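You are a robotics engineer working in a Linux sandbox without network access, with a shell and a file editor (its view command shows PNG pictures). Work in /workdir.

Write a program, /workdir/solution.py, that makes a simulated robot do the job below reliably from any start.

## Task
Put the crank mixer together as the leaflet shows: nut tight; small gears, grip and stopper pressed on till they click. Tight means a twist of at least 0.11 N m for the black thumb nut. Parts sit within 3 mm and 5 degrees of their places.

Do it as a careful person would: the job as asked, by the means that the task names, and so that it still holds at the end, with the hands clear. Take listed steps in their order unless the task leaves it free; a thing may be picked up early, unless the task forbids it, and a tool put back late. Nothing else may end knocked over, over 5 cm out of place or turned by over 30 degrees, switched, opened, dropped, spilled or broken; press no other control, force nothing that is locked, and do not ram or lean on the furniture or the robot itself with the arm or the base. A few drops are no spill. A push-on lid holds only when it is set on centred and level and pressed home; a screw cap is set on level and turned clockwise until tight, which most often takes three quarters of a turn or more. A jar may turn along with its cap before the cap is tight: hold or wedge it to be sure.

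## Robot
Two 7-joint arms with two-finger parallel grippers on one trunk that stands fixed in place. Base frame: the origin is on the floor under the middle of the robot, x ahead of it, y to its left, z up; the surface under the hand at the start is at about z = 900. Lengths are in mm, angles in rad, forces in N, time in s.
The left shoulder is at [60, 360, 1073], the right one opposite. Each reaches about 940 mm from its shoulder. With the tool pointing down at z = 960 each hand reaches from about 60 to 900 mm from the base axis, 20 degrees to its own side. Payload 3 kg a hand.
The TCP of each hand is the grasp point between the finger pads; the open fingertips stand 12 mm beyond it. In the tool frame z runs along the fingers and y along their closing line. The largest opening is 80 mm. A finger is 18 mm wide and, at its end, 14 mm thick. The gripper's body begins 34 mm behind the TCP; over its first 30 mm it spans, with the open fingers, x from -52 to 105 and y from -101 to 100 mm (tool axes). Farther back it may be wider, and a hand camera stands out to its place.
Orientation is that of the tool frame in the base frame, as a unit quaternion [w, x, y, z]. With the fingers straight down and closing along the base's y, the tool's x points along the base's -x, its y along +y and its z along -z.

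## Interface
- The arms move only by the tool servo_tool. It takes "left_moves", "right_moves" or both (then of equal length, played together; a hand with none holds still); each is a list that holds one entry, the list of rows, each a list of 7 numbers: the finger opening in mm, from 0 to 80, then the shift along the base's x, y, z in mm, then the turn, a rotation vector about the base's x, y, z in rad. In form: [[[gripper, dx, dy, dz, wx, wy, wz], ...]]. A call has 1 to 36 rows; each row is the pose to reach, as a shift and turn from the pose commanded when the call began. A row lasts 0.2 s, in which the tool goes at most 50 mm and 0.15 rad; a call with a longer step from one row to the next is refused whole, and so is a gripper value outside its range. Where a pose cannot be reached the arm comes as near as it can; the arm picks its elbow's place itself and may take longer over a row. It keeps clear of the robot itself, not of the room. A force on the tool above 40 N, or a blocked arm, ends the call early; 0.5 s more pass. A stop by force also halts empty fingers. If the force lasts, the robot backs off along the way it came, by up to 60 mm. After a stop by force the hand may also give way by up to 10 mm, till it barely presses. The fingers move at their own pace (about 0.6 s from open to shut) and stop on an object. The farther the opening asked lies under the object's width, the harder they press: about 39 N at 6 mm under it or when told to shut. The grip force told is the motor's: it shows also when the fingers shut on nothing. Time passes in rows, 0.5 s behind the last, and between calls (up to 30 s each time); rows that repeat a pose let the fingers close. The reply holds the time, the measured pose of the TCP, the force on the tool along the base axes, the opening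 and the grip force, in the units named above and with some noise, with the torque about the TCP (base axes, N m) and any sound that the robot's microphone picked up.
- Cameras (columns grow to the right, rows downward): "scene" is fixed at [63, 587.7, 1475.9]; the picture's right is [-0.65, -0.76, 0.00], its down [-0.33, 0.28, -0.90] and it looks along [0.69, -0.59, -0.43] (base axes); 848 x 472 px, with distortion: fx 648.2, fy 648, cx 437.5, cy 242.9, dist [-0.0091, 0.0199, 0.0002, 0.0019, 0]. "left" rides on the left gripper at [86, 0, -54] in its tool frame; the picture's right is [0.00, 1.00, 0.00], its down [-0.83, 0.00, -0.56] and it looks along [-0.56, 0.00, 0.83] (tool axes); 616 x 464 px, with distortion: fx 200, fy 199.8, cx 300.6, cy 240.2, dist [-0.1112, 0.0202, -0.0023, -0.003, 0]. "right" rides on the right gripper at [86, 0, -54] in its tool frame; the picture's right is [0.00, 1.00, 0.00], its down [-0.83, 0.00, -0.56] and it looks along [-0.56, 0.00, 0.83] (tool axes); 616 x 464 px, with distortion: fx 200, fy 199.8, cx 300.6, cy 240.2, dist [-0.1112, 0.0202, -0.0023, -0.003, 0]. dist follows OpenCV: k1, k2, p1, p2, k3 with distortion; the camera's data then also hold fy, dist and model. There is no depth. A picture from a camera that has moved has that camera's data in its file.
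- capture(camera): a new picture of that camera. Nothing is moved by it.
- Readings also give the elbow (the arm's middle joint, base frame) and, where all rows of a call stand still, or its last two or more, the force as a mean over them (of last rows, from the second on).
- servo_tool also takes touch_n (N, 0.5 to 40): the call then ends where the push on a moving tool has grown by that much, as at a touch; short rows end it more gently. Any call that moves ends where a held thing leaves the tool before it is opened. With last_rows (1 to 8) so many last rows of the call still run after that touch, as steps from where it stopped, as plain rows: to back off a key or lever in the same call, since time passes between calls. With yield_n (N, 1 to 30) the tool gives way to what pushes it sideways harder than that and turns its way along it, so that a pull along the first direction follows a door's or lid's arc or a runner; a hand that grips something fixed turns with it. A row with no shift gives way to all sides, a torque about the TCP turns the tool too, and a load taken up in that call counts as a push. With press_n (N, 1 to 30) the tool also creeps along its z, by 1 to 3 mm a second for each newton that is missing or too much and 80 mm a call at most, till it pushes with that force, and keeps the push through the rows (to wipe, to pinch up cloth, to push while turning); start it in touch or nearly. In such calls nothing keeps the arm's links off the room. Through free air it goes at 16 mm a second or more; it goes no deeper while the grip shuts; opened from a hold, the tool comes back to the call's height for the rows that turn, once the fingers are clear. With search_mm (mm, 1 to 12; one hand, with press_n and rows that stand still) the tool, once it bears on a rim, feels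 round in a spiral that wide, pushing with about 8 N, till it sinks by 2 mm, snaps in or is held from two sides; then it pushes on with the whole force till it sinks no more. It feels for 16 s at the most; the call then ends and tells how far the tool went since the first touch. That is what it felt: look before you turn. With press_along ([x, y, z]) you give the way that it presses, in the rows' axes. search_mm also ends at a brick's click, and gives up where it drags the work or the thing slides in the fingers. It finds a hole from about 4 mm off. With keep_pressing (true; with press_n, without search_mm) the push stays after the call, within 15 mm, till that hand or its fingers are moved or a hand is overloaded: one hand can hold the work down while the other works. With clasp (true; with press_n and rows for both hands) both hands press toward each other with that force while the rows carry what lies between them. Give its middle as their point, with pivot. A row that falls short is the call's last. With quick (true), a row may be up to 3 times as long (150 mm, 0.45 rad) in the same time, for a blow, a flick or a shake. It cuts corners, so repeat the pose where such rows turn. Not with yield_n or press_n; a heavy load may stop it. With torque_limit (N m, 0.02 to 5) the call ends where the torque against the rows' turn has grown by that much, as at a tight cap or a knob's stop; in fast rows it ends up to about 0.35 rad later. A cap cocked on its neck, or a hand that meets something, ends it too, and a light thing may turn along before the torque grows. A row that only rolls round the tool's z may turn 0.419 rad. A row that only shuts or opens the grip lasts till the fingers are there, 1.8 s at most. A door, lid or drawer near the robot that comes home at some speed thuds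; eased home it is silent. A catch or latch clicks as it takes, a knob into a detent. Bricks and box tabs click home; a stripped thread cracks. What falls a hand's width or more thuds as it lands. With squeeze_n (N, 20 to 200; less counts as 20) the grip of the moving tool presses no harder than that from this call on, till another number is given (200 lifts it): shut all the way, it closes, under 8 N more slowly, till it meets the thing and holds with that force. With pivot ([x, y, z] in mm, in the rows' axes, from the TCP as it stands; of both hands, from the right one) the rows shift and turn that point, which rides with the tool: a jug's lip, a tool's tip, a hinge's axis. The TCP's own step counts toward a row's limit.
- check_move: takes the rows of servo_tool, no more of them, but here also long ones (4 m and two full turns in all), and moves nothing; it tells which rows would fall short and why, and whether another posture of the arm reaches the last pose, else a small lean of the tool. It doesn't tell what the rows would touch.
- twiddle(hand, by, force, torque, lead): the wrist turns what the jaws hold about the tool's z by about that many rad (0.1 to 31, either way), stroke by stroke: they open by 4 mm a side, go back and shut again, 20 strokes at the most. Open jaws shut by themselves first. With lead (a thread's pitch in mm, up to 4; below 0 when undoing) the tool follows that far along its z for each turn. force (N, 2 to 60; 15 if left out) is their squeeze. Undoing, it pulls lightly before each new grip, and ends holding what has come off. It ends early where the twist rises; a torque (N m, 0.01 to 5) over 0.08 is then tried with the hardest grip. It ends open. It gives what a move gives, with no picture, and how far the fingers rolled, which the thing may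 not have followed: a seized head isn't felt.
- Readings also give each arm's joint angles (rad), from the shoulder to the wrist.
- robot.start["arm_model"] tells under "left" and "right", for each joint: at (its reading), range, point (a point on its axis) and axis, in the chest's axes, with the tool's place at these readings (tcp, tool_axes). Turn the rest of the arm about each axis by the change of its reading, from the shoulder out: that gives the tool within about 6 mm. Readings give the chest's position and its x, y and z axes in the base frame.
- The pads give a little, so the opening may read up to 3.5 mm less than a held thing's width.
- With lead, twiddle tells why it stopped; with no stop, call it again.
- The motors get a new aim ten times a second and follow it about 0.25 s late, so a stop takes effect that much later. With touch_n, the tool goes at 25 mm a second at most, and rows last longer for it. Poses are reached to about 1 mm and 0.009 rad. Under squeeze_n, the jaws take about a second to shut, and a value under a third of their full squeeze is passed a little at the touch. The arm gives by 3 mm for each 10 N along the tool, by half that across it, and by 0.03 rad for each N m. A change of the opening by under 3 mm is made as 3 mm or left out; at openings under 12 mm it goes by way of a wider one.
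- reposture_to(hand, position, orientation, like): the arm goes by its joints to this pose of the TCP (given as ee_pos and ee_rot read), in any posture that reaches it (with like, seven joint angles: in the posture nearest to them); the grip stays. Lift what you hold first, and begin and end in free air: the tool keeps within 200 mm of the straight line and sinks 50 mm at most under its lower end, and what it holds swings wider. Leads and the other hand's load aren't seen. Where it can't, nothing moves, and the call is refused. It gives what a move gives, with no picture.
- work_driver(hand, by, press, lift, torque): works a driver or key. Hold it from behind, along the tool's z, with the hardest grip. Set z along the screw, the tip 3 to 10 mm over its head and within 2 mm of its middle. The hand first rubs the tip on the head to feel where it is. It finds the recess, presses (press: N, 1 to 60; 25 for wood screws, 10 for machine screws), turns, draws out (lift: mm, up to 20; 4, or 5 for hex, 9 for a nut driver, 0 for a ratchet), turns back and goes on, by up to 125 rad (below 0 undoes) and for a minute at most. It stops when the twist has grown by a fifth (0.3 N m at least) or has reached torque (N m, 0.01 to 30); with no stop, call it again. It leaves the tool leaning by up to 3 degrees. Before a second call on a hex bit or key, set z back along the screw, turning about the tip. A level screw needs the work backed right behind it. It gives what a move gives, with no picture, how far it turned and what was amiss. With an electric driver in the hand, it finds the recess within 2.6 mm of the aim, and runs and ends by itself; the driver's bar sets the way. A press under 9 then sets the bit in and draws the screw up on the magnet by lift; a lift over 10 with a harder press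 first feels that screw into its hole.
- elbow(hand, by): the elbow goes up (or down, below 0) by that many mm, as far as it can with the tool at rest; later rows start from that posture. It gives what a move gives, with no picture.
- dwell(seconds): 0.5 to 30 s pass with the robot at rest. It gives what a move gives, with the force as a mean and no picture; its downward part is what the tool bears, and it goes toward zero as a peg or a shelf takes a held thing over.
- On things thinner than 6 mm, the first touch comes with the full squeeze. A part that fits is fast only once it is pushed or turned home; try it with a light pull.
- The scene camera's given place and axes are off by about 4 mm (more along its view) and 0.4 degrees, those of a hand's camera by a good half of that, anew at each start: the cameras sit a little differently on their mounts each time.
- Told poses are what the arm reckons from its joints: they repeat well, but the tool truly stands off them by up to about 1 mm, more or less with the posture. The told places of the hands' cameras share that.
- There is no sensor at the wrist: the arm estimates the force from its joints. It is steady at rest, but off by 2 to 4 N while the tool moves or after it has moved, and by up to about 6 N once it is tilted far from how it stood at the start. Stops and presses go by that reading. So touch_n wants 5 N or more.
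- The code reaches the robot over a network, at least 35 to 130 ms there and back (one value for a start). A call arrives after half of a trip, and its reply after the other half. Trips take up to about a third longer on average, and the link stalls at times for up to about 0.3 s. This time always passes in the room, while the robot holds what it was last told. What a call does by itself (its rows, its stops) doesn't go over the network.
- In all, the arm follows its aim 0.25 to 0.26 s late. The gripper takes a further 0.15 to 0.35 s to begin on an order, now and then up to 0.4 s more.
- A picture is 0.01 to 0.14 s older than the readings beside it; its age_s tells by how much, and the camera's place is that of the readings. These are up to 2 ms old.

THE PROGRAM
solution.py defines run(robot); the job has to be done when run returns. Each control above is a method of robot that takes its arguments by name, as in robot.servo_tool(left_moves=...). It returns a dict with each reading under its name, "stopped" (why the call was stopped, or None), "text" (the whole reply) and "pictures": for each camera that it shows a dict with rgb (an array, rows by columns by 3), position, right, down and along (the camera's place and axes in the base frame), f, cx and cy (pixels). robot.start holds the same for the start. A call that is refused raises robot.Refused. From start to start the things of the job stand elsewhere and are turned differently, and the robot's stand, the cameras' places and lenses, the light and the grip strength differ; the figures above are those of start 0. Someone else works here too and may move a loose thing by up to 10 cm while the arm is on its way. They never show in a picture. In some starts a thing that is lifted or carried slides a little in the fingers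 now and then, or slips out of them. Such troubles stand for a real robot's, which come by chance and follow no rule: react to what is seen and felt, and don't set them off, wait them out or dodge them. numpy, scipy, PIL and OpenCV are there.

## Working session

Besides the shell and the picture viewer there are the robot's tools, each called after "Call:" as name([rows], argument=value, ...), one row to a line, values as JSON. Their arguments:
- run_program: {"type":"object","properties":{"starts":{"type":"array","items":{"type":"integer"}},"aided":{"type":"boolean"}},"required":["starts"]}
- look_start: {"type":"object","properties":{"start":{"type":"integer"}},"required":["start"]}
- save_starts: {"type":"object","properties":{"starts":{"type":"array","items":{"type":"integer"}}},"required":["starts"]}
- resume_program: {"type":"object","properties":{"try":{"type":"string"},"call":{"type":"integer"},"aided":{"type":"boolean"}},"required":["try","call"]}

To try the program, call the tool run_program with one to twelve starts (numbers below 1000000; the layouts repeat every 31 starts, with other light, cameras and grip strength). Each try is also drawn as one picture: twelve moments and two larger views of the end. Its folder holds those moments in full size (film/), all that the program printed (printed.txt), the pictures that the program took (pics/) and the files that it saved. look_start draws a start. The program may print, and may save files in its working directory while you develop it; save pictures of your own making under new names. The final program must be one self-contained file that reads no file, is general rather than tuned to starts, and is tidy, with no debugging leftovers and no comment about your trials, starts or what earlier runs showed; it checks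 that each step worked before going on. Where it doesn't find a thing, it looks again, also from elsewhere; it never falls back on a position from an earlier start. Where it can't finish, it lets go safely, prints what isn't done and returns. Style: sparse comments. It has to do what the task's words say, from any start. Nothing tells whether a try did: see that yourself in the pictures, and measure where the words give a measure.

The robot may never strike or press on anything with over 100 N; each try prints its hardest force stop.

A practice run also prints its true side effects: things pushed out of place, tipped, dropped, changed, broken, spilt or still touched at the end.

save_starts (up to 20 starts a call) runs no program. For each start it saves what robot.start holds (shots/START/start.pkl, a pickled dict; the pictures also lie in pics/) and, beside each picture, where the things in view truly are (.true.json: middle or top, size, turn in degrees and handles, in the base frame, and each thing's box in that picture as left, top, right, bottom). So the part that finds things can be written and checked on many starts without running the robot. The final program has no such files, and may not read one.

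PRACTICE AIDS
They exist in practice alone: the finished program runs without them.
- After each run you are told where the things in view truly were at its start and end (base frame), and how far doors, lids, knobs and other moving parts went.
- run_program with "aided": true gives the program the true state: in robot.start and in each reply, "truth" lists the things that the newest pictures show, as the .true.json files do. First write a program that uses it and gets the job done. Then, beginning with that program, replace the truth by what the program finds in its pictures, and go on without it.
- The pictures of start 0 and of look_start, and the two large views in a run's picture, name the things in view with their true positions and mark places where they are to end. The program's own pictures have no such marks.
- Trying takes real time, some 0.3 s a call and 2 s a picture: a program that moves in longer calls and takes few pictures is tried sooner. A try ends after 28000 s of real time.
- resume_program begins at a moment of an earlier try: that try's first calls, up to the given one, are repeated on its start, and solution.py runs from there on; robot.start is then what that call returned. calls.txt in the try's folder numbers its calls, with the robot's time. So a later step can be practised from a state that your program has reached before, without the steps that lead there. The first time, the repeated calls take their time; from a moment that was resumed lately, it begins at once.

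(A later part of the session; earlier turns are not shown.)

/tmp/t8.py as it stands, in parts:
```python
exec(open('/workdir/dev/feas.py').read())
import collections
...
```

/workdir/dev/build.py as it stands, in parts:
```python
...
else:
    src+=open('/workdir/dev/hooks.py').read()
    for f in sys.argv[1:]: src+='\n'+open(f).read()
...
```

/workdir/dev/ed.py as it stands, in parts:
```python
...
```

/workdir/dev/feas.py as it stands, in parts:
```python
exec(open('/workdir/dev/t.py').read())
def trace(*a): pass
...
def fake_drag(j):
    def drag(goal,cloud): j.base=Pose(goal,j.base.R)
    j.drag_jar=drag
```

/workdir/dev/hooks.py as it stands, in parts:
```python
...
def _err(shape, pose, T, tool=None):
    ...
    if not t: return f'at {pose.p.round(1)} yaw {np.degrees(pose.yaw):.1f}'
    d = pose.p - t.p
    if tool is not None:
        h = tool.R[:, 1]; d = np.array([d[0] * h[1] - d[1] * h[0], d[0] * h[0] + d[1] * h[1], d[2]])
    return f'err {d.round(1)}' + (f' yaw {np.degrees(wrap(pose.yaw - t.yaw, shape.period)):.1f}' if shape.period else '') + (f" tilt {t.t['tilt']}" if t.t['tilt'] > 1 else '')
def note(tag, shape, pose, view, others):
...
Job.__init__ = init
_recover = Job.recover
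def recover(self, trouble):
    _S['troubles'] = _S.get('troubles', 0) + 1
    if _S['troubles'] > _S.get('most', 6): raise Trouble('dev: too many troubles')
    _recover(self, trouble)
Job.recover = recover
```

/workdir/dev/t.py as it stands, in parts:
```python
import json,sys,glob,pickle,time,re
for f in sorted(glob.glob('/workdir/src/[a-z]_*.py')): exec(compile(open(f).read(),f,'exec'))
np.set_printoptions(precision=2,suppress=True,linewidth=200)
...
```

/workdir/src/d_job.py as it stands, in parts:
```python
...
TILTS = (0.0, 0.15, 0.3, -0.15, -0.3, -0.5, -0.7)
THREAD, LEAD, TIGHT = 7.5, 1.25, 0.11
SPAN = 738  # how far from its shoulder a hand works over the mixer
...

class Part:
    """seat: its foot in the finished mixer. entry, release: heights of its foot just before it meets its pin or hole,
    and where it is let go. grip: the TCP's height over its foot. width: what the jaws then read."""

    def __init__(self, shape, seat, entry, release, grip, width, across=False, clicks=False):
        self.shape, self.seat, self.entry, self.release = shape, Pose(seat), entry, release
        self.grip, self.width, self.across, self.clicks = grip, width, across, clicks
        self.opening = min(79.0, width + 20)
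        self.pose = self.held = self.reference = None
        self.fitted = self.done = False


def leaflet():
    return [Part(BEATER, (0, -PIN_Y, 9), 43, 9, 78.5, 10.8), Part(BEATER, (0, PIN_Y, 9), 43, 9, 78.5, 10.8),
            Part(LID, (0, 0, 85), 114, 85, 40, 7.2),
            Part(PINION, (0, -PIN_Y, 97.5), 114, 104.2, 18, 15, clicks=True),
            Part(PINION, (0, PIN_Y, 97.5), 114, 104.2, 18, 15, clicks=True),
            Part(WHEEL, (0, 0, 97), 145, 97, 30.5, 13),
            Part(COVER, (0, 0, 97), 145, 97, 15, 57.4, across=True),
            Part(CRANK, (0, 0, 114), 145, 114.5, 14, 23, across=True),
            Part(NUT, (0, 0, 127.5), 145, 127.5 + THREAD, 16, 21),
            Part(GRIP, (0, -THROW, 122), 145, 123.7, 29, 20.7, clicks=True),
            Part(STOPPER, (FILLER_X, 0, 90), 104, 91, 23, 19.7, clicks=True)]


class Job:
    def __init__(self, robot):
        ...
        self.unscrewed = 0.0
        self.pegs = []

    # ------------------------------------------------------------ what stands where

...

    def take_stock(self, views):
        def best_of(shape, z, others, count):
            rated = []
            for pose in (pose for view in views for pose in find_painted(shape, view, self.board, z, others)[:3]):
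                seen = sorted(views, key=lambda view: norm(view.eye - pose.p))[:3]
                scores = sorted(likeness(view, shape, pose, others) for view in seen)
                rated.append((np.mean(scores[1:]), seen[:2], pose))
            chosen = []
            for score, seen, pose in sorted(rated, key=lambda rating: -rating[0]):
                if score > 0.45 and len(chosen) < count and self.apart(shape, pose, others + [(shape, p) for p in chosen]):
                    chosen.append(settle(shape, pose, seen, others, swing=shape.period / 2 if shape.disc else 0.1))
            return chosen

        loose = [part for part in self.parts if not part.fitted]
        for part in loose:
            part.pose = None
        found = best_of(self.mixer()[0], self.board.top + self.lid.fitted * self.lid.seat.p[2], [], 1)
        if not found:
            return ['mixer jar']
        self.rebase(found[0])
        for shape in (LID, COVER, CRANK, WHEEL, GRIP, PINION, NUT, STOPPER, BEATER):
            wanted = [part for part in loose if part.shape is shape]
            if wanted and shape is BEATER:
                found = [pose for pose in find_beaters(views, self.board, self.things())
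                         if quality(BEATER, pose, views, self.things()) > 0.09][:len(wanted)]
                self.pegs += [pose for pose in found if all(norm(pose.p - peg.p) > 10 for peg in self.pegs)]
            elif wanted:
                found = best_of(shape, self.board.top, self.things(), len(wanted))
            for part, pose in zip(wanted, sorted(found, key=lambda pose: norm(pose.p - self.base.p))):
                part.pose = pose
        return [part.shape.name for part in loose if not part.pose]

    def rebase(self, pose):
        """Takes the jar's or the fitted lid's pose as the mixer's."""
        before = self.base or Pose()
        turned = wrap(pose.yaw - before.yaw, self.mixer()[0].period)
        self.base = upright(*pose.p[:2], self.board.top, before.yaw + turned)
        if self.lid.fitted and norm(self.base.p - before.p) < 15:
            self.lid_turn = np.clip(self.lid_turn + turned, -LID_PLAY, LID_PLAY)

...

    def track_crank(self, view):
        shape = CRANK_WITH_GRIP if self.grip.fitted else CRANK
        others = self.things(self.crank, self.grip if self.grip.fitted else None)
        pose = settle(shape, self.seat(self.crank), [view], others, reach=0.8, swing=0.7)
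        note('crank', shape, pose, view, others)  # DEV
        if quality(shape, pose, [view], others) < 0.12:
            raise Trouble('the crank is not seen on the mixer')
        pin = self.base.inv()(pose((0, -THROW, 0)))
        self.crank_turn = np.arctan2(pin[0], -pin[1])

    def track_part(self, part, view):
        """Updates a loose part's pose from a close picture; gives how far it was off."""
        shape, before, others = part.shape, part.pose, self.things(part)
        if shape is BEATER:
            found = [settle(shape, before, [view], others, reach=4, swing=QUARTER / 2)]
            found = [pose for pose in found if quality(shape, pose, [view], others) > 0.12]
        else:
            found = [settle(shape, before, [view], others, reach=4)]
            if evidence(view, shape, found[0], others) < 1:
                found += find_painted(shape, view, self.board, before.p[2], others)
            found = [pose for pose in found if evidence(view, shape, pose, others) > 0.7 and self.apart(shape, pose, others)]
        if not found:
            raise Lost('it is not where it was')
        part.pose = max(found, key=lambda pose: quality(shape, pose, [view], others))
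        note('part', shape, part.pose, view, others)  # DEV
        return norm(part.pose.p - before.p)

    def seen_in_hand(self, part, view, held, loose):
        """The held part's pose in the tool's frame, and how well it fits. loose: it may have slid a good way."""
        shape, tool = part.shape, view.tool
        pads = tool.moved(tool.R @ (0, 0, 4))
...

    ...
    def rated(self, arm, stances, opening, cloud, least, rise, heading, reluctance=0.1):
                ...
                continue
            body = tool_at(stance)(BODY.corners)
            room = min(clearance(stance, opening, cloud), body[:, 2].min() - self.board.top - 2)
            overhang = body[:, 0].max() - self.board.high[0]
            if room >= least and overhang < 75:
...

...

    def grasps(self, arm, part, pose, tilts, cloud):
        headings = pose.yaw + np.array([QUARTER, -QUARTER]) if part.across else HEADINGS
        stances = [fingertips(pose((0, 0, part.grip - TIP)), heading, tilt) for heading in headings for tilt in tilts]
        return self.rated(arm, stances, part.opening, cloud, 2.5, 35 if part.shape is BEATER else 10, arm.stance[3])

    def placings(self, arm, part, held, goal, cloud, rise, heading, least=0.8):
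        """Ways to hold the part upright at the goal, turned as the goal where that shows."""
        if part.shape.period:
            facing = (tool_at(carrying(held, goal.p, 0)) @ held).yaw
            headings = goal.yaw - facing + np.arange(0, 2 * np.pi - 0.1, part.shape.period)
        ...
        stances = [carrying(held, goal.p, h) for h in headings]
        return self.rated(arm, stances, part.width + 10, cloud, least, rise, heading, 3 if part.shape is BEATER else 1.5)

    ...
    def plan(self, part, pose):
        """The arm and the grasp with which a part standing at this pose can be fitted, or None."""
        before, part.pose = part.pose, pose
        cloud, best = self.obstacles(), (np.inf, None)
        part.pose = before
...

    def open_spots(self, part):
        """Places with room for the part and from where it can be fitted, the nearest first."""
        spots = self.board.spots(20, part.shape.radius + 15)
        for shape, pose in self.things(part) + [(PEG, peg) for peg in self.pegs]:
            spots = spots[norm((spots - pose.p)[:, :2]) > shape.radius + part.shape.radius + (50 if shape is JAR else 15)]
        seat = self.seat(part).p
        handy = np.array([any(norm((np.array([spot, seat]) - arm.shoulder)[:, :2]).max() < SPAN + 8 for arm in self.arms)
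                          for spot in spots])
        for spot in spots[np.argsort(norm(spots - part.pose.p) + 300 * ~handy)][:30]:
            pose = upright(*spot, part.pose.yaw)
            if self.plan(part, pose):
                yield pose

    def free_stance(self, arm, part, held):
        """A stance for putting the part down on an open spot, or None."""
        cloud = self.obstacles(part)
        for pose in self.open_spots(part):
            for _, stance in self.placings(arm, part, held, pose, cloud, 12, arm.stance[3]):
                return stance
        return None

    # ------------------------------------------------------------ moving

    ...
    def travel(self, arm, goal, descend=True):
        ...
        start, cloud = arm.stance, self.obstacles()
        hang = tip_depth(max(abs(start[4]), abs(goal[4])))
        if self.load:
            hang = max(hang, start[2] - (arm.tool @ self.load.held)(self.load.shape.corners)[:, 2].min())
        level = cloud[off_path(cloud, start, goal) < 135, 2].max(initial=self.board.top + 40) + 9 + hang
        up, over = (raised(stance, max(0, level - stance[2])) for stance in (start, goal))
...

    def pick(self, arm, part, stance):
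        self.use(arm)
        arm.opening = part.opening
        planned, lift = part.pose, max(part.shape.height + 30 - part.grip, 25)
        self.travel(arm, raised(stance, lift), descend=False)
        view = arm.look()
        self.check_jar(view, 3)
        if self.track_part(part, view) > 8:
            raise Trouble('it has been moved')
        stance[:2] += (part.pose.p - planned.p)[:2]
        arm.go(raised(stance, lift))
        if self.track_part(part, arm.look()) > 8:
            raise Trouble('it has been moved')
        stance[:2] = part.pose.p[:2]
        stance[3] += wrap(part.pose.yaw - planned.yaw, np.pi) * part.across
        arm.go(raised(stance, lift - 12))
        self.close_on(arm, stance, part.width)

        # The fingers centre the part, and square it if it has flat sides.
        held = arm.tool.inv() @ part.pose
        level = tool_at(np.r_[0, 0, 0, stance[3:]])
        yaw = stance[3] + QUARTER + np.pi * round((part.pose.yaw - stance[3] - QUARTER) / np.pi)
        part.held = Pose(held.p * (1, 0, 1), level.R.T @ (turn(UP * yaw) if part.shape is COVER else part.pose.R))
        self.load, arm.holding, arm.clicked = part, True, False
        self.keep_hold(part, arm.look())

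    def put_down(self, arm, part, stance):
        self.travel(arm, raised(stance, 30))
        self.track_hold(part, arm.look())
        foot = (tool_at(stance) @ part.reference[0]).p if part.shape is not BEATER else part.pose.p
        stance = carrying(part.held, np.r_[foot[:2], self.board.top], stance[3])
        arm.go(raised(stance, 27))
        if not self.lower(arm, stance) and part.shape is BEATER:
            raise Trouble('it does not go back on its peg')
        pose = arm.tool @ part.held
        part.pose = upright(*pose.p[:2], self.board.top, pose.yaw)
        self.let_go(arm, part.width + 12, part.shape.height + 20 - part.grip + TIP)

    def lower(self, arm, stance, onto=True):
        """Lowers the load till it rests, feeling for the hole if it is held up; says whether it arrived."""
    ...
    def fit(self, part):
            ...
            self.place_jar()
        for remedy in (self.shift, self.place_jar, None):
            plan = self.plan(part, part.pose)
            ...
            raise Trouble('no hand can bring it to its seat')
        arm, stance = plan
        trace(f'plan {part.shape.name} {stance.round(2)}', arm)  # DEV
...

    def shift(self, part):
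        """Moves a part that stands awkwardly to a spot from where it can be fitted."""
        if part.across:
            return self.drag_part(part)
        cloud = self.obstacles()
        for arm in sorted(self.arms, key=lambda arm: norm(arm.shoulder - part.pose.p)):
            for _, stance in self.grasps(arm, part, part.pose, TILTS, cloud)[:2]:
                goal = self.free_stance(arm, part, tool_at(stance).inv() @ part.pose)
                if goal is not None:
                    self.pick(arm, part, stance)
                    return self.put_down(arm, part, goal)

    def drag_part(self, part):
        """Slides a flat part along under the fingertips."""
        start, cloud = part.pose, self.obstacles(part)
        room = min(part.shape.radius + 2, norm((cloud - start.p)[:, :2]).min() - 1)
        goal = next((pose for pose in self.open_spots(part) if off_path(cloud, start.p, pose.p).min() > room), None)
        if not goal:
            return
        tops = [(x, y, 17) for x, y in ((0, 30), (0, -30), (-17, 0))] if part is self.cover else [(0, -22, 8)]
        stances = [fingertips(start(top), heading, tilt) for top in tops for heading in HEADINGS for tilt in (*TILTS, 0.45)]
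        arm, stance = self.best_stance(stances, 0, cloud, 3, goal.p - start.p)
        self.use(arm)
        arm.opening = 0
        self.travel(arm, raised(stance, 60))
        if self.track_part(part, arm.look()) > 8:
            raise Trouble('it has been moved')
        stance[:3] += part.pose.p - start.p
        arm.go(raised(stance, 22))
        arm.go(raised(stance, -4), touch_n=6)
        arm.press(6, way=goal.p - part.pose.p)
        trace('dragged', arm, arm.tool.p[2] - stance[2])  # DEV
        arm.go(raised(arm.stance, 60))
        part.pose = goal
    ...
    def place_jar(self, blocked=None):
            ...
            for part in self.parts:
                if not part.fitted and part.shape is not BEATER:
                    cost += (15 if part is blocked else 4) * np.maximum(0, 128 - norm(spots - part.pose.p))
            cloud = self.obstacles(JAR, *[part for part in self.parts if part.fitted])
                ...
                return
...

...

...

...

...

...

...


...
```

```bash
cd /workdir && grep -h "part beater" runs/02*/log.txt | grep -o "q0\.[0-9]*" | sort | uniq -c | head -5; cat > /tmp/e3.py <<'E'
exec(open('/workdir/dev/ed.py').read())
sub(C,'''    return min([s.distance(points[points[:, 2] < -18]).min(initial=99) for s in BODY.solids] +''',
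'''    return min([s.distance(points[points[:, 2] < -18]).min(initial=99) for s in (*BODY.solids, WRIST)] +''')
sub(D,'''THREAD, LEAD''','''LEAN_OVER = -0.72  # the steepest tilt in which the fingers still reach the board
THREAD, LEAD''')
sub(D,'''        self.pose = self.held = self.reference = None
        self.fitted = self.done = False
''','''        self.pose = self.held = self.reference = self.taken = None
        self.fitted = self.done = self.upset = False

    @property
    def may_lie(self):
        return self.upset and self.shape.height > 2 * self.shape.radius
''')
rep(D,'    def take_stock(','    def rebase(','''    def take_stock(self, views):
        loose = [part for part in self.parts if not part.fitted]
        for part in loose:
            part.pose = None
        found = self.search(self.mixer()[0], views, self.board.top + self.lid.fitted * self.lid.seat.p[2], [], False)
        if not found:
            return ['mixer jar']
        self.rebase(found[0])
        for shape in (LID, COVER, CRANK, WHEEL, GRIP, PINION, NUT, STOPPER, BEATER):
            wanted = [part for part in loose if part.shape is shape]
            if wanted:
                found = self.search(shape, views, self.board.top, self.things(), any(part.may_lie for part in wanted))
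                for part, pose in zip(wanted, sorted(found[:len(wanted)], key=lambda pose: norm(pose.p - self.base.p))):
                    part.pose = pose
        if not self.pegs and all(part.pose for part in loose):
            self.pegs = [part.pose for part in loose if part.shape is BEATER]
        for part in loose:
            part.upset |= not part.pose
        return [part.shape.name for part in loose if not part.pose]

    def search(self, shape, views, z, others, may_lie):
        """The two likeliest places of a shape, by how well they suit several pictures."""
        rated = []
        for lying in range(1 + may_lie):
            if shape is BEATER:
                rated += [(quality(shape, pose, views, others) - 0.09 - 0.08 * lying, [], pose)
                          for pose in find_beaters(views, self.board, others, lying)]
                continue
            for pose in (pose for view in views for pose in find_painted(shape, view, self.board, z, others, lying)[:3]):
                near = sorted(views, key=lambda view: norm(view.eye - pose.p))[:3]
                scores = sorted(likeness(view, shape, pose, others) for view in near)
                rated.append((np.mean(scores[1:]) - 0.45, near[:2], pose))
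        chosen = []
        for score, near, pose in sorted(rated, key=lambda rating: -rating[0]):
            if score > 0 and len(chosen) < 2 and self.apart(shape, pose, others + [(shape, p) for p in chosen]):
                chosen.append(settle(shape, pose, near, others, swing=max(0.1, shape.disc * shape.period / 2)) if near else pose)
        return chosen

''')
rep(D,'    def track_part(','    def seen_in_hand(','''    def track_part(self, part, view):
        """Updates a loose part's pose from a close picture; gives how far it was off."""
        shape, before, others = part.shape, part.pose, self.things(part)
        if shape is BEATER:
            pose = settle(shape, before, [view], others, reach=4, swing=0.2 if before.lies else QUARTER / 2)
            seen = quality(shape, pose, [view], others) > 0.1
        else:
            found = [settle(shape, before, [view], others, reach=4)]
            if part.may_lie or evidence(view, shape, found[0], others) < 1:
                for lying in range(1 + part.may_lie):
                    found += find_painted(shape, view, self.board, self.board.top, others, lying)
            scores = [evidence(view, shape, pose, others) * self.apart(shape, pose, others) for pose in found]
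            pose, seen = found[np.argmax(scores)], max(scores) > 0.7
        if not seen:
            raise Lost('it is not where it was')
        part.pose, ends = pose, [(0, 0, 0), shape.height * UP]
        note('part', shape, part.pose, view, others)  # DEV
        return norm(pose(ends) - before(ends)).max()

''')
sub(D,'''            body = tool_at(stance)(BODY.corners)
            room = min(clearance(stance, opening, cloud), body[:, 2].min() - self.board.top - 2)
''','''            body = tool_at(stance)(BODY.cloud)
            floor = np.where(body[:, 0] < self.board.low[0] - 8, COUNTER + 10, self.board.top + 2)
            room = min(clearance(stance, opening, cloud), (body[:, 2] - floor).min())
''')
rep(D,'    def grasps(','    def placings(','''    def grasps(self, arm, part, pose, tilts, cloud):
        point = pose((0, 0, part.grip - TIP))
        headings = pose.yaw + np.array([QUARTER, -QUARTER]) if part.across else HEADINGS
        if pose.lies:
            point, headings = pose((0, 0, part.grip - 5)) - 9 * UP, pose.yaw + np.array([0, np.pi])
        stances = [fingertips(point, heading, tilt) for heading in headings for tilt in tilts]
        return self.rated(arm, stances, part.opening, cloud, 2.5, 35 if part.shape is BEATER else 10, arm.stance[3])

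''')
sub(D,'''        before, part.pose = part.pose, pose
''','''        if pose.lies:
            return None
        before, part.pose = part.pose, pose
''')
rep(D,'    def open_spots(','    # ------------------------------------------------------------ moving','''    def open_spots(self, part):
        """Places with room for the part to stand, the nearest first. Standing it up is easiest at the front edge."""
        spots = self.board.spots(20, part.shape.radius + 15)
        for shape, pose in self.things(part) + [(PEG, peg) for peg in self.pegs]:
            gap = shape.radius + part.shape.radius + (50 if shape is JAR else 15)
            spots = spots[off_path(spots, pose.p, pose(shape.height * UP)) > gap]
        seat = self.seat(part).p
        handy = np.array([any(norm((np.array([spot, seat]) - arm.shoulder)[:, :2]).max() < SPAN + 8 for arm in self.arms)
                          for spot in spots])
        cost = norm(spots - part.pose.p) + 300 * ~handy + 3 * part.pose.lies * spots[:, 0]
        return [upright(*spot, part.pose.yaw) for spot in spots[np.argsort(cost)][:40]]

    def free_stance(self, arm, part, held):
        """A stance for standing the part on an open spot from where it can be fitted, or None."""
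        cloud = self.obstacles(part)
        for pose in self.open_spots(part):
            options = self.placings(arm, part, held, pose, cloud, 12, arm.stance[3])
            if options and self.plan(part, pose):
                return options[0][1]
        return None

''')
sub(D,'''        hang = tip_depth(max(abs(start[4]), abs(goal[4])))
        if self.load:
            hang = max(hang, start[2] - (arm.tool @ self.load.held)(self.load.shape.corners)[:, 2].min())
''','''        carried = [BODY.corners, FINGER.corners] + ([self.load.held(self.load.shape.corners)] if self.load else [])
        hang = max(stance[2] - tool_at(stance)(np.vstack(carried))[:, 2].min() for stance in (start, goal))
''')
rep(D,'    def pick(','    def lower(','''    def pick(self, arm, part, stance):
        self.use(arm)
        arm.opening = part.opening
        lift = max(part.shape.height + 30 - part.grip, 25)
        self.travel(arm, raised(stance, lift), descend=False)
        for below in (0, 12):
            before, view = part.pose, arm.look()
            if not below:
                self.check_jar(view, 3)
            if self.track_part(part, view) > 8:
                raise Trouble('it has been moved')
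            stance[:2] = (part.pose @ before.inv())(stance[:3])[:2]
            stance[3] += wrap(part.pose.yaw - before.yaw, np.pi) * (part.across or before.lies)
            arm.go(raised(stance, lift - below))
        self.close_on(arm, stance, part.width)

        # The fingers centre the part, and square it if it has flat sides.
        held = arm.tool.inv() @ part.pose
        level = tool_at(np.r_[0, 0, 0, stance[3:]])
        yaw = stance[3] + QUARTER + np.pi * round((part.pose.yaw - stance[3] - QUARTER) / np.pi)
        part.held = Pose(held.p * (1, 0, 1), level.R.T @ (turn(UP * yaw) if part.shape is COVER else part.pose.R))
        self.load, part.taken, arm.holding, arm.clicked = part, stance, True, False
        self.keep_hold(part, arm.look())

    def put_down(self, arm, part, stance):
        goal = tool_at(stance) @ part.reference[0]
        self.travel(arm, raised(stance, 30))
        self.track_hold(part, arm.look())
        if not goal.lies:
            stance = carrying(part.held, np.r_[goal.p[:2], self.board.top], stance[3])
        arm.go(raised(stance, 27))
        if not self.lower(arm, stance) and part.shape is BEATER:
            raise Trouble('it does not come to rest')
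        pose = arm.tool @ part.held
        part.pose = upright(*pose(part.shape.middle)[:2], self.board.top, pose.yaw) @ part.shape.resting(goal.lies)
        self.let_go(arm, part.width + 12, part.shape.height + 20 - part.grip + TIP)

''')
rep(D,'        for remedy in (self.shift','        arm, stance = plan','''        remedies = [self.lay_ready, self.shift] * int(part.pose.lies) + [self.shift, self.place_jar]
        while not (plan := self.plan(part, part.pose)):
            if not remedies:
                raise Trouble('no hand can bring it to its seat')
            remedies.pop(0)(part)
''')
rep(D,'    def shift(','        start, cloud = part.pose, self.obstacles(part)','''    def shift(self, part):
        """Stands a part on a spot from where it can be fitted. A lying one is taken with the hand leaning over its top."""
        if part.across:
            return self.drag_part(part)
        cloud = self.obstacles()
        for arm in sorted(self.arms, key=lambda arm: norm(arm.shoulder - part.pose.p)):
            for _, stance in self.grasps(arm, part, part.pose, [LEAN_OVER] if part.pose.lies else TILTS, cloud)[:2]:
                goal = self.free_stance(arm, part, tool_at(stance).inv() @ part.pose)
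                if goal is not None:
                    self.pick(arm, part, stance)
                    return self.put_down(arm, part, goal)

    def lay_ready(self, part):
        """Lays a toppled part where and how a hand can lean over its top."""
        shape, start, cloud = part.shape, part.pose, self.obstacles(part)
        holds = [(arm, stance) for arm in self.arms for _, stance in self.grasps(arm, part, start, TILTS, cloud)[:4]]
        spots = self.board.spots(25, shape.span + 15)
        for spot in spots[np.argsort(norm(spots - start.p) + spots[:, 0])]:
            for heading in QUARTER * np.array([0, 0.5, -0.5, 1, -1]):
                goal, *askew = (upright(*spot, heading + a) @ shape.resting(True) for a in (0, 0.12, -0.12))
                if off_path(cloud, goal.p, goal(shape.height * UP)).min() < shape.radius + 8:
                    continue
                for arm, stance in holds:
                    laid = np.r_[(goal @ start.inv())(stance[:3]), stance[3] + heading - start.yaw, stance[4]]
                    options = self.rated(arm, [laid], part.opening, cloud, 2.5, 30, 0)
                    if options and all(self.grasps(arm, part, pose, [LEAN_OVER], cloud) for pose in askew):
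                        self.pick(arm, part, stance)
                        self.put_down(arm, part, options[0][1])
                        return self.track_part(part, arm.look())

    def drag_part(self, part):
        """Slides a flat part along under the fingertips."""
''')
sub(D,'''        goal = next((pose for pose in self.open_spots(part) if off_path(cloud, start.p, pose.p).min() > room), None)
''','''        goal = next((pose for pose in self.open_spots(part)
                     if off_path(cloud, start.p, pose.p).min() > room and self.plan(part, pose)), None)
''')
rep(D,'    def recover(','    def carry_out(','''    def recover(self):
        """Frees the hand after a step that failed, and looks afresh where something is not as it was."""
        arm, part = self.active, self.load
        if part and arm.holding and not part.fitted:
            stance = None if part.shape is BEATER else self.free_stance(arm, part, part.held)
            self.put_down(arm, part, part.taken if stance is None else stance)
        elif part:
            part.upset = self.unsure = True
            self.let_go(arm, part.opening)
        if self.unsure:
            self.survey()
            self.unsure = False

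    def persist(self, name, tries, step, *arguments):
        for _ in range(tries):
            try:
                self.recover()
                return step(*arguments)
            except Trouble as trouble:
                print(f'{name}: {trouble}')
                self.unsure |= isinstance(trouble, Lost)
        raise Trouble(f'gave up on the {name}')

''')
sub(D,'''        self.pegs = []
''','''        self.pegs = []
        self.unsure = False
''')
rep(D,'    def withdraw(','def run(','''    def withdraw(self):
        """Sets down whatever is still held, and takes the hand away."""
        arm = self.active
        try:
            if self.load:
                if arm.holding:
                    arm.go(raised(arm.stance, self.board.top - arm.stance[2]), touch_n=7)
                self.let_go(arm, self.load.opening)
            if arm:
                self.park(arm)
        except (Trouble, self.robot.Refused) as trouble:
            print(f'The hand is not clear: {trouble}')


''')
# squaring
rep(D,'    def track_crank(','    def track_part(','''    def track_crank(self, view):
        """Updates where the crank's pin stands; gives the heading of the crank as a whole."""
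        shape = CRANK_WITH_GRIP if self.grip.fitted else CRANK
        others = self.things(self.crank, self.grip if self.grip.fitted else None)
        pose = settle(shape, self.seat(self.crank), [view], others, reach=0.8, swing=0.7)
        note('crank', shape, pose, view, others)  # DEV
        if quality(shape, pose, [view], others) < 0.12:
            raise Trouble('the crank is not seen on the mixer')
        pin = self.base.inv()(pose((0, -THROW, 0)))
        self.crank_turn = np.arctan2(pin[0], -pin[1])
        return pose.yaw

''')
rep(D,'    def inspect(','    def nudge(','''    def inspect(self):
        """Measures from two sides how the lid and the crank are turned; gives the way from the lid's axis to the jar's."""
        offset, yaws = np.zeros(3), []
        for heading in sorted((-QUARTER / 2, QUARTER / 2), key=lambda heading: abs(heading - self.active.stance[3])):
            view = self.look_from(heading)
            self.track_mixer(view)
            yaws.append((self.base.yaw, self.track_crank(view)))
            way, others = turn(UP * heading)[:, 0], self.things(JAR)
            jar = settle(FOOT, self.base, [view], others, reach=3.5)
            note('foot', JAR, jar, view, others)  # DEV
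            if quality(FOOT, jar, [view], others) > 0.3:
                offset += way * ((jar.p - self.base.p) @ way)
        lid, crank = np.mean(np.unwrap(yaws, axis=0), 0)
        self.rebase(upright(*self.base.p, lid))
        self.crank_turn = wrap(crank - lid)
        if self.lid_turn < -0.7 * LID_PLAY:
            self.lid_turn = -LID_PLAY
        return offset

''')
sub(D,'abs(self.lid_turn) / 0.033','abs(self.lid_turn) / 0.027')
sub(D,'abs(swing) / 0.03 >','abs(swing) / 0.027 >')
E
python3 /tmp/e3.py && python3 - <<'E'
s=open('/workdir/dev/hooks.py').read()
i=s.index('_recover = Job.recover')
s=s[:i]+'''_recover = Job.recover
def recover(self):
    if _S.get('troubles', 0) > _S.get('most', 6): raise self.robot.Refused('dev: too many troubles')
    _recover(self)
Job.recover = recover
_p = print
def print(*a):
    if a and isinstance(a[0], str) and ': ' in a[0] and not a[0].startswith((' ', 'stock')): _S['troubles'] = _S.get('troubles', 0) + 1
    _p(*a)
'''
s=s.replace("d = pose.p - t.p\n","d = pose(shape.middle) - t.t['centre'] if t.t['tilt'] > 45 else pose.p - t.p\n")
s=s.replace("""f" tilt {t.t['tilt']}" if t.t['tilt'] > 1 else '')""","""f" tilt {t.t['tilt']}" if t.t['tilt'] > 1 else '') + (f' LIES {np.degrees(pose.yaw):.0f} ({t.t["yaw"]})' if pose.lies else '')""")
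open('/workdir/dev/hooks.py','w').write(s)
E
cp src_023/d_job.py /tmp/d_old.py; time python3 /tmp/t8.py
```

```text
      1 q0.14
      1 q0.17
      2 q0.18
      1 q0.19
      1 q0.22
(660.0, -60.0) [7, 11, 16] [660. -60.] beater:l-1.6/0.1 beater:l-1.6/0.3 lid:l0.0/0.0 small g:r0.8/0.0 small g:l-0.8/0.0 large g:l-1.0/0.0 cover:r1.6/0.0 crank:r1.6/0.0 nut:r0.3/0.0 grip:r0.8/0.0 stopper:r3.1/-0.1
(660.0, -10.0) [5, 10] [660. -10.] beater:l-1.6/0.0 beater:l-1.6/0.0 lid:l0.0/0.0 small g:l-0.8/0.0 small g:l-0.8/0.0 large g:l-1.0/0.0 cover:r1.6/0.0 crank:r1.6/0.0 nut:r0.3/0.0 grip:r0.8/0.0 stopper:r3.1/-0.1
(660.0, 40.0) [1, 2, 4, 6, 9, 15, 18, 19, 21, 22, 23, 25, 27, 28, 29, 30] [660.  40.] beater:l-1.6/0.0 beater:l-1.6/0.0 lid:l0.0/0.0 small g:l-0.8/0.0 small g:l-0.8/0.0 large g:l-1.0/0.0 cover:r1.6/0.0 crank:r1.6/0.0 nut:r0.3/0.0 grip:r0.8/0.0 stopper:r3.1/-0.1
(660.0, 90.0) [3, 13, 17] [649.  83.] beater:l-1.6/0.0 beater:l-1.6/0.0 lid:l0.0/0.0 small g:l-0.8/0.0 small g:l-0.8/0.0 large g:l-1.0/0.0 cover:r1.6/0.0 crank:r1.6/0.0 nut:r0.3/0.0 grip:r0.8/0.0 stopper:r3.1/-0.1
(710.0, -60.0) [14] [667. -35.] beater:l-1.6/0.0 beater:l-2.6/-0.5 lid:l0.0/0.0 small g:l-0.8/0.0 small g:l-0.8/0.0 large g:l-1.0/0.0 cover:r1.6/0.0 crank:r1.6/0.0 nut:r0.3/0.0 grip:r0.8/0.0 stopper:r3.1/-0.1
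(710.0, -10.0) [0, 12] [687.  -1.] beater:l-1.6/0.0 beater:l-2.6/-0.5 lid:l0.0/0.0 small g:l-0.8/0.0 small g:l-0.8/0.0 large g:l-1.0/0.0 cover:r1.6/0.0 crank:r1.6/0.0 nut:r0.3/0.0 grip:r0.8/0.0 stopper:r3.1/-0.1
(710.0, 40.0) [8, 20, 24, 26] [683.  33.] beater:l-1.6/0.0 beater:l0.5/0.3 lid:l0.0/0.0 small g:l-0.8/0.0 small g:l-0.8/0.0 large g:l-1.0/0.0 cover:r1.6/0.0 crank:r1.6/0.0 nut:r0.3/0.0 grip:r0.8/0.0 stopper:r3.1/-0.1
[  60.03 -360.01 1072.9 ]
real	0m23.029s
user	0m25.357s
sys	0m0.182s
```

```bash
cd /workdir && sed 's#/workdir/src/#/workdir/src_023/#' dev/t.py > /tmp/t_old.py && sed 's#/workdir/dev/t.py#/tmp/t_old.py#' dev/feas.py > /tmp/feas_old.py && sed 's#/workdir/dev/feas.py#/tmp/feas_old.py#' /tmp/t8.py > /tmp/t8_old.py && python3 /tmp/t8_old.py | cut -c1-110; cat > /tmp/f1.py <<'E'
exec(open('/workdir/dev/feas.py').read())
rng=np.random.default_rng(int(sys.argv[1]))
import collections
res=collections.defaultdict(list)
for k in range(int(sys.argv[2])):
    jx,jy=[(660,-60),(660,40),(660,40),(660,90),(710,-60),(710,-10),(710,40)][rng.integers(7)]
    j=job_at(jx,jy); fake_drag(j); j.place_jar()
    i=[0,1,9,10][k%4]; part=j.parts[i]
    for p in j.parts[:i]: p.fitted=p.done=True
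    for _ in range(100):
        a=rng.uniform(-np.pi,np.pi); f=part.pose.p+rng.normal(0,12,3)*(1,1,0)+turn(UP*a)@(part.shape.height/2+5,0,0)
        P=upright(*f,a)@part.shape.resting(True)
        if off_path(j.obstacles(part),P.p,P(part.shape.height*UP)).min()>part.shape.radius*.5 and j.board.holds(f,10): break
    part.pose=P; log=[]
    def pick(arm,part,stance):
        j.active=arm; part.h=tool_at(stance).inv()@part.pose; log.append(f'{arm.name[0]}{stance[[0,1,3,4]].round(1)}')
    def put(arm,part,stance):
        pose=tool_at(stance)@part.h; part.pose=upright(*pose(part.shape.middle)[:2],964,pose.yaw)@part.shape.resting(pose.lies); log.append(f'->{stance[[0,1,3,4]].round(1)}')
    j.pick,j.put_down,j.track_part=pick,put,lambda *a:0
    for a_ in j.arms: a_.look=lambda:0
    t=time.process_time(); j.lay_ready(part); j.shift(part); ok=not part.pose.lies
    res[i].append(ok); print((jx,jy),i,f[:2].round(),round(np.degrees(a)),ok,f'{time.process_time()-t:.0f}s',*log)
print({i:np.mean(r) for i,r in res.items()})
E
timeout 550 python3 /tmp/f1.py 0 24
```

```text
(660.0, -60.0) [7, 11, 16] [660. -60.] beater:l-1.6/0.1 beater:l-1.6/0.3 lid:l0.0/0.0 small g:r0.8/0.0 small g
(660.0, -10.0) [5, 10] [660. -10.] beater:l-1.6/0.0 beater:l-1.6/0.0 lid:l0.0/0.0 small g:l-0.8/0.0 small g:l-
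(660.0, 40.0) [1, 2, 4, 6, 9, 15, 18, 19, 21, 22, 23, 25, 27, 28, 29, 30] [660.  40.] beater:l-1.6/0.0 beater:
(660.0, 90.0) [3, 13, 17] [649.  83.] beater:l-1.6/0.0 beater:l-1.6/0.0 lid:l0.0/0.0 small g:l-0.8/0.0 small g
(710.0, -60.0) [14] [667. -35.] beater:l-1.6/0.0 beater:l-2.6/-0.5 lid:l0.0/0.0 small g:l-0.8/0.0 small g:l-0.
(710.0, -10.0) [0, 12] [687.  -1.] beater:l-1.6/0.0 beater:l-2.6/-0.5 lid:l0.0/0.0 small g:l-0.8/0.0 small g:l
(710.0, 40.0) [8, 20, 24, 26] [683.  33.] beater:l-1.6/0.0 beater:l0.5/0.3 lid:l0.0/0.0 small g:l-0.8/0.0 smal
[  60.03 -360.01 1072.9 ]
(710, -10) 0 [719. 155.] 149 False 1s
(710, -60) 1 [767.  45.] -168 False 1s
(660, -60) 9 [ 774. -352.] -72 True 1s r[ 776.4 -359.1    1.9    0. ] ->[ 571.  -342.     3.1    0. ] r[ 571.  -342.     0.    -0.7] ->[ 552.3 -343.8    0.3    0.9]
(660, 90) 10 [ 697. -221.] 61 True 4s r[ 700.2 -214.     1.1    0. ] ->[ 565.  -222.5    0.     0. ] r[ 565.  -222.5    0.    -0.7] ->[ 551.6 -214.5    0.3    0.9]
(660, 90) 0 [761. 269.] 44 False 0s
(710, 40) 1 [778. 133.] -161 False 1s
(710, -60) 9 [ 808. -331.] -72 True 1s r[ 810.6 -338.7    1.9    0. ] ->[ 621.  -317.     3.1    0. ] r[ 621.  -317.     0.    -0.7] ->[ 602.3 -323.8    0.3    0.9]
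(710, -60) 10 [ 719. -406.] -49 True 3s r[ 723.8 -411.6   -0.8    0. ] ->[ 615.  -397.5    0.     0. ] r[ 615.  -397.5   -0.    -0.7] ->[ 601.6 -404.5    0.3    0.9]
(660, 40) 0 [657. 203.] 156 False 1s r[635.5 213.    2.7  -0.5] ->[ 613.5 -300.5   -0.8   -0.5]
(660, 90) 1 [728. 245.] 168 False 0s
(710, -10) 9 [ 805. -295.] -126 True 1s r[ 800.1 -301.4    0.9    0. ] ->[ 621.  -292.     3.1    0. ] r[ 621.  -292.     0.    -0.7] ->[ 602.3 -293.8    0.3    0.9]
(710, 40) 10 [ 734. -291.] -7 True 3s r[ 741.  -291.9   -0.1    0. ] ->[ 615.  -297.5    0.     0. ] r[ 615.  -297.5    0.    -0.7] ->[ 601.6 -304.5    0.3    0.9]
(710, 40) 0 [779. 110.] -83 False 0s
(660, 40) 1 [719. 202.] 153 False 1s
(660, 90) 9 [ 753. -154.] 61 True 1s r[ 756.4 -147.2    1.1    0. ] ->[ 571. -167.    0.    0.] r[ 571.  -167.     0.    -0.7] ->[ 552.3 -173.8    0.3    0.9]
(660, -60) 10 [ 678. -392.] 148 True 3s r[ 671.8 -388.4   -0.6    0. ] ->[ 565.  -397.5    3.1    0. ] r[ 565.  -397.5    0.    -0.7] ->[ 551.6 -404.5    0.3    0.9]
(710, -10) 0 [779. 149.] 28 False 0s
(660, 90) 1 [729. 211.] -157 False 1s
(710, 40) 9 [ 833. -236.] -10 True 1s r[ 840.5 -237.4   -0.2    0.2] ->[ 621.  -242.     0.     0.2] r[ 621.  -242.     0.    -0.7] ->[ 602.3 -243.8    0.3    0.9]
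(710, 40) 10 [ 717. -317.] -134 True 3s r[ 712.2 -321.9    0.8    0. ] ->[ 615.  -297.5    3.1    0. ] r[ 615.  -297.5    0.    -0.7] ->[ 601.6 -304.5    0.3    0.9]
(710, -60) 0 [696. 103.] 108 False 1s
(710, -60) 1 [871.  59.] -43 False 0s
(660, -60) 9 [ 773. -327.] -28 True 1s r[ 780.2 -330.8   -0.5    0. ] ->[ 571. -317.    0.    0.] r[ 571.  -317.     0.    -0.7] ->[ 552.3 -323.8    0.3    0.9]
(660, 90) 10 [ 691. -238.] 104 True 4s r[ 689.6 -230.7    1.8    0. ] ->[ 565.  -247.5    0.     0. ] r[ 565.  -247.5    0.    -0.7] ->[ 551.6 -254.5    0.3    0.9]
{0: np.float64(0.0), 1: np.float64(0.0), 9: np.float64(1.0), 10: np.float64(1.0)}
```

```bash
cd /workdir && cat > /tmp/f2.py <<'E'
exec(open('/workdir/dev/feas.py').read())
rng=np.random.default_rng(0)
import collections
cnt=collections.Counter(); N=80
for k in range(N):
    jx,jy=[(660,-60),(660,40),(660,40),(660,40),(660,40),(660,90),(710,-10),(710,40)][rng.integers(8)]
    j=job_at(jx,jy); fake_drag(j); j.place_jar()
    i=k%2; part=j.parts[1]; home=j.parts[i].pose.p; j.parts[0].fitted=j.parts[0].done=True
    for _ in range(100):
        a=rng.uniform(-np.pi,np.pi); f=home+rng.normal(0,12,3)*(1,1,0)+turn(UP*a)@(part.shape.height/2+5,0,0)
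        P=upright(*f,a)@part.shape.resting(True)
        if off_path(j.obstacles(part),P.p,P(part.shape.height*UP)).min()>part.shape.radius*.5 and j.board.holds(f,10): break
    part.pose=P; cloud=j.obstacles(part)
    def ok(z,opening,cloud,hs=(0,np.pi)):
        st=[fingertips(P((0,0,z))-9*UP,P.yaw+h,t) for h in hs for t in TILTS]
        return any(j.rated(arm,st,opening,cloud,2.5,35,0) for arm in j.arms)
    a,b,c,d=ok(73.5,31,cloud),ok(28,52,cloud),ok(73.5,31,cloud[:0]),ok(28,52,cloud[:0])
    e=ok(73.5,31,cloud,[0,.5,-.5,np.pi,np.pi+.5,np.pi-.5])
    g=ok(28,52,cloud[cloud[:,2]>964+30]); h=ok(28,0,cloud,HEADINGS)
    cnt.update(collar=a,cage=b,either=a or b,reach_collar=c,reach_cage=d,skew=e,cage_nopeg=g,drag=h)
print({k:v/N for k,v in cnt.items()})
E
timeout 550 python3 /tmp/f2.py
```

```text
{'collar': 0.275, 'cage': 0.475, 'either': 0.525, 'reach_collar': 0.875, 'reach_cage': 0.9125, 'skew': 0.5625, 'cage_nopeg': 0.5125, 'drag': 0.975}
```

```bash
cd /workdir && cat > /tmp/e4.py <<'E'
exec(open('/workdir/dev/ed.py').read())
rep(D,'class Part:','def leaflet(','''class Part:
    """seat: its foot in the finished mixer. entry, release: heights of its foot just before it meets its pin or hole,
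    and where it is let go. grip: the TCP's height over its foot. width: what the jaws then read.
    flank: for a part that can topple, the point and the width by which it is taken when it lies."""

    def __init__(self, shape, seat, entry, release, grip, width, across=False, clicks=False, flank=None):
        self.shape, self.seat, self.entry, self.release = shape, Pose(seat), entry, release
        self.grip, self.width, self.across, self.clicks, self.flank = grip, width, across, clicks, flank
        self.pose = self.held = self.reference = self.taken = None
        self.fitted = self.done = self.upset = False

    @property
    def may_lie(self):
        return bool(self.upset and self.flank)

    @property
    def gripped(self):
        return self.flank[1] if self.pose.lies else self.width

    @property
    def opening(self):
        return min(79.0, self.gripped + 20)


''')
sub(D,'''    return [Part(BEATER, (0, -PIN_Y, 9), 43, 9, 78.5, 10.8), Part(BEATER, (0, PIN_Y, 9), 43, 9, 78.5, 10.8),
''','''    return [*(Part(BEATER, (0, y, 9), 43, 9, 78.5, 10.8, flank=((-16, 0, 32), 34)) for y in (-PIN_Y, PIN_Y)),
''')
sub(D,'''            Part(PINION, (0, -PIN_Y, 97.5), 114, 104.2, 18, 15, clicks=True),
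            Part(PINION, (0, PIN_Y, 97.5), 114, 104.2, 18, 15, clicks=True),
''','''            *(Part(PINION, (0, y, 97.5), 114, 104.2, 18, 15, clicks=True) for y in (-PIN_Y, PIN_Y)),
''')
sub(D,'29, 20.7, clicks=True)','29, 20.7, clicks=True, flank=((0, 0, 24), 20.7))')
sub(D,'23, 19.7, clicks=True)','23, 19.7, clicks=True, flank=((0, 0, 18), 19.7))')
sub(D,'pose((0, 0, part.grip - 5)) - 9 * UP','pose(part.flank[0]) - 9 * UP')
sub(D,'return self.rated(arm, stances, part.width + 10, cloud','return self.rated(arm, stances, part.gripped + 10, cloud')
sub(D,'''        self.close_on(arm, stance, part.width)

''','''        self.close_on(arm, stance, part.gripped)

''')
sub(D,'''self.let_go(arm, part.width + 12, part.shape.height + 20 - part.grip + TIP)''','''self.let_go(arm, arm.width + 12, pose(part.shape.corners)[:, 2].max() + 32 - stance[2])''')
sub(D,'''                for part, pose in zip(wanted, sorted(found[:len(wanted)], key=lambda pose: norm(pose.p - self.base.p))):
''','''                found = sorted(found[:len(wanted)], key=lambda pose: (pose.lies, norm(pose.p - self.base.p)))
                for part, pose in zip(wanted, found):
''')
sub(D,'''                if not part.fitted and part.shape is not BEATER:
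''','''                if not part.fitted and part.pose.lies:
                    cost += 12 * np.maximum(0, 185 - norm(spots - part.pose(part.flank[0])))
                elif not part.fitted and part.shape is not BEATER:
''')
sub(D,'self.drag_jar(spots[best], cloud)','self.drag_jar(spots[best])')
sub(D,'def drag_jar(self, goal, cloud):','def drag_jar(self, goal):')
sub(D,'''            cloud = np.vstack([cloud, self.seat(self.grip)(GRIP.cloud)]) if self.grip.fitted else cloud
''','')
sub(D,'''        arm, stance = self.best_stance(stances, 34, cloud, 4, goal - self.base.p)
''','''        cloud = self.obstacles(JAR, *[part for part in self.parts if part.fitted and part.shape not in (BEATER, GRIP)])
        arm, stance = self.best_stance(stances, 34, cloud, 4, goal - self.base.p)
''')
E
python3 /tmp/e4.py; sed -i 's/def drag(goal,cloud)/def drag(goal)/' dev/feas.py
sed -i 's/i=\[0,1,9,10\]\[k%4\]; part=j.parts\[i\]/i=1; part=j.parts[1]; part.pose=j.parts[k%2].pose/; s/t=time.process_time(); j.lay_ready/t=time.process_time(); j.place_jar(); log.append(str(j.base.p[:2])); j.lay_ready/' /tmp/f1.py; timeout 550 python3 /tmp/f1.py 0 24
```

```text
(710, -10) 1 [719. 155.] 149 True 1s [659. -21.] l[734.1 145.6  -3.7   0. ] ->[696.5 159.   -1.6   0. ] l[696.5 159.   -1.6  -0.7] ->[ 599.2 -238.9    0.     0.9]
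(710, -60) 1 [767.  45.] -168 False 0s [655. -75.] l[783.9  48.5   0.2   0.2] ->[684.1  54.1  -2.4   0.2]
(660, -60) 1 [729.  12.] -72 False 0s [ 605. -111.] l[723.9  28.2  -1.3   0. ] ->[634.1  54.1   0.8   0. ]
(660, 90) 1 [815. 274.] 61 True 1s [649.  83.] l[806.9 258.3  -2.1  -0.2] ->[646.5 259.    1.6  -0.2] l[646.5 259.   -1.6  -0.7] ->[ 549.2 -138.9    0.     0.9]
(660, 90) 1 [761. 269.] 44 True 1s [649.  83.] l[748.1 256.6   0.8   0. ] ->[646.5 259.   -1.6   0. ] l[646.5 259.   -1.6  -0.7] ->[ 549.2 -138.9    0.     0.9]
(710, 40) 1 [778. 133.] -161 False 0s [655.  21.] l[794.7 139.1  -2.8  -0.3] ->[684.1 154.1   0.8  -0.3]
(710, -60) 1 [760.  25.] -49 False 0s [655. -75.]
(710, -60) 1 [786.  84.] 140 False 1s [659. -43.]
(710, 40) 1 [801. 169.] 22 True 1s [655.  33.] l[785.1 162.   -2.8   0. ] ->[696.5 209.    1.6   0. ] l[696.5 209.   -1.6  -0.7] ->[ 599.2 -188.9   -0.     0.9]
(710, -10) 1 [810.  64.] -99 False 0s [659. -17.] l[812.3  81.5   1.4  -0.7] ->[729.  166.5  -3.1  -0.7]
(710, -10) 1 [801. 171.] 46 True 0s [687.  -1.] l[788.4 158.2   0.8   0. ] ->[696.5 184.   -1.6   0. ] l[696.5 184.   -1.6  -0.7] ->[ 599.2 -238.9    0.     0.9]
(710, -10) 1 [872. 138.] 4 True 0s [687.  -1.] l[854.1 137.3   0.1   0.3] ->[696.5 184.   -1.6   0.3] l[696.5 184.   -1.6  -0.7] ->[ 599.2 -238.9    0.     0.9]
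(660, -60) 1 [644.  61.] -157 False 0s [ 605. -107.] l[660.2  67.3   0.4   0. ] ->[646.5  74.   -1.6   0. ]
(660, 40) 1 [747. 181.] 133 True 1s [641.  29.] l[758.9 168.   -0.8   0. ] ->[646.5 209.    1.6   0. ] l[646.5 209.   -1.6  -0.7] ->[ 549.2 -188.9   -0.     0.9]
(660, 40) 1 [739. 127.] -66 True 1s [605.  13.] l[731.7 143.4  -1.1   0. ] ->[646.5 209.   -1.6   0. ] l[646.5 209.   -1.6  -0.7] ->[ 549.2 -188.9    0.     0.9]
(710, -60) 1 [770.  40.] 167 False 0s [655. -75.] l[787.4  36.2  -0.2   0.2] ->[684.1  54.1  -2.4   0.2]
(660, 90) 1 [736. 209.] -43 True 1s [605.  79.] l[722.7 220.6  -0.7   0. ] ->[646.5 259.   -1.6   0. ] l[646.5 259.   -1.6  -0.7] ->[ 549.2 -138.9    0.     0.9]
(710, -60) 1 [859. 128.] 75 False 0s [667. -35.]
(710, -60) 1 [770.   3.] -99 True 0s [655. -75.] l[772.4  20.   -1.7   0.3] ->[696.5 109.   -1.6   0.3] l[696.5 109.   -1.6  -0.7] ->[ 599.2 -288.9    0.     0.9]
(710, -10) 1 [774.  83.] -153 False 0s [655. -33.] l[789.9  90.8  -2.7  -0.3] ->[684.1 104.1   0.8  -0.3]
(660, 40) 1 [764. 196.] 25 True 1s [653.  33.] l[748.  188.2   0.4   0. ] ->[646.5 209.   -1.6   0. ] l[646.5 209.   -1.6  -0.7] ->[ 549.2 -188.9    0.     0.9]
(710, -60) 1 [842. 125.] 71 False 0s [667. -35.]
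(660, 40) 1 [631. 128.] -153 True 1s [669. -39.] l[646.5 136.    0.5   0. ] ->[579.  141.5  -3.1   0. ] l[579.  141.5   0.   -0.7] ->[549.2 131.1   0.    0.9]
(660, 40) 1 [803. 237.] 71 True 1s [660.  40.] l[797.  220.2  -1.9   0. ] ->[646.5 234.    1.6   0. ] l[646.5 234.   -1.6  -0.7] ->[ 549.2 -188.9   -0.     0.9]
{1: np.float64(0.5416666666666666)}
```

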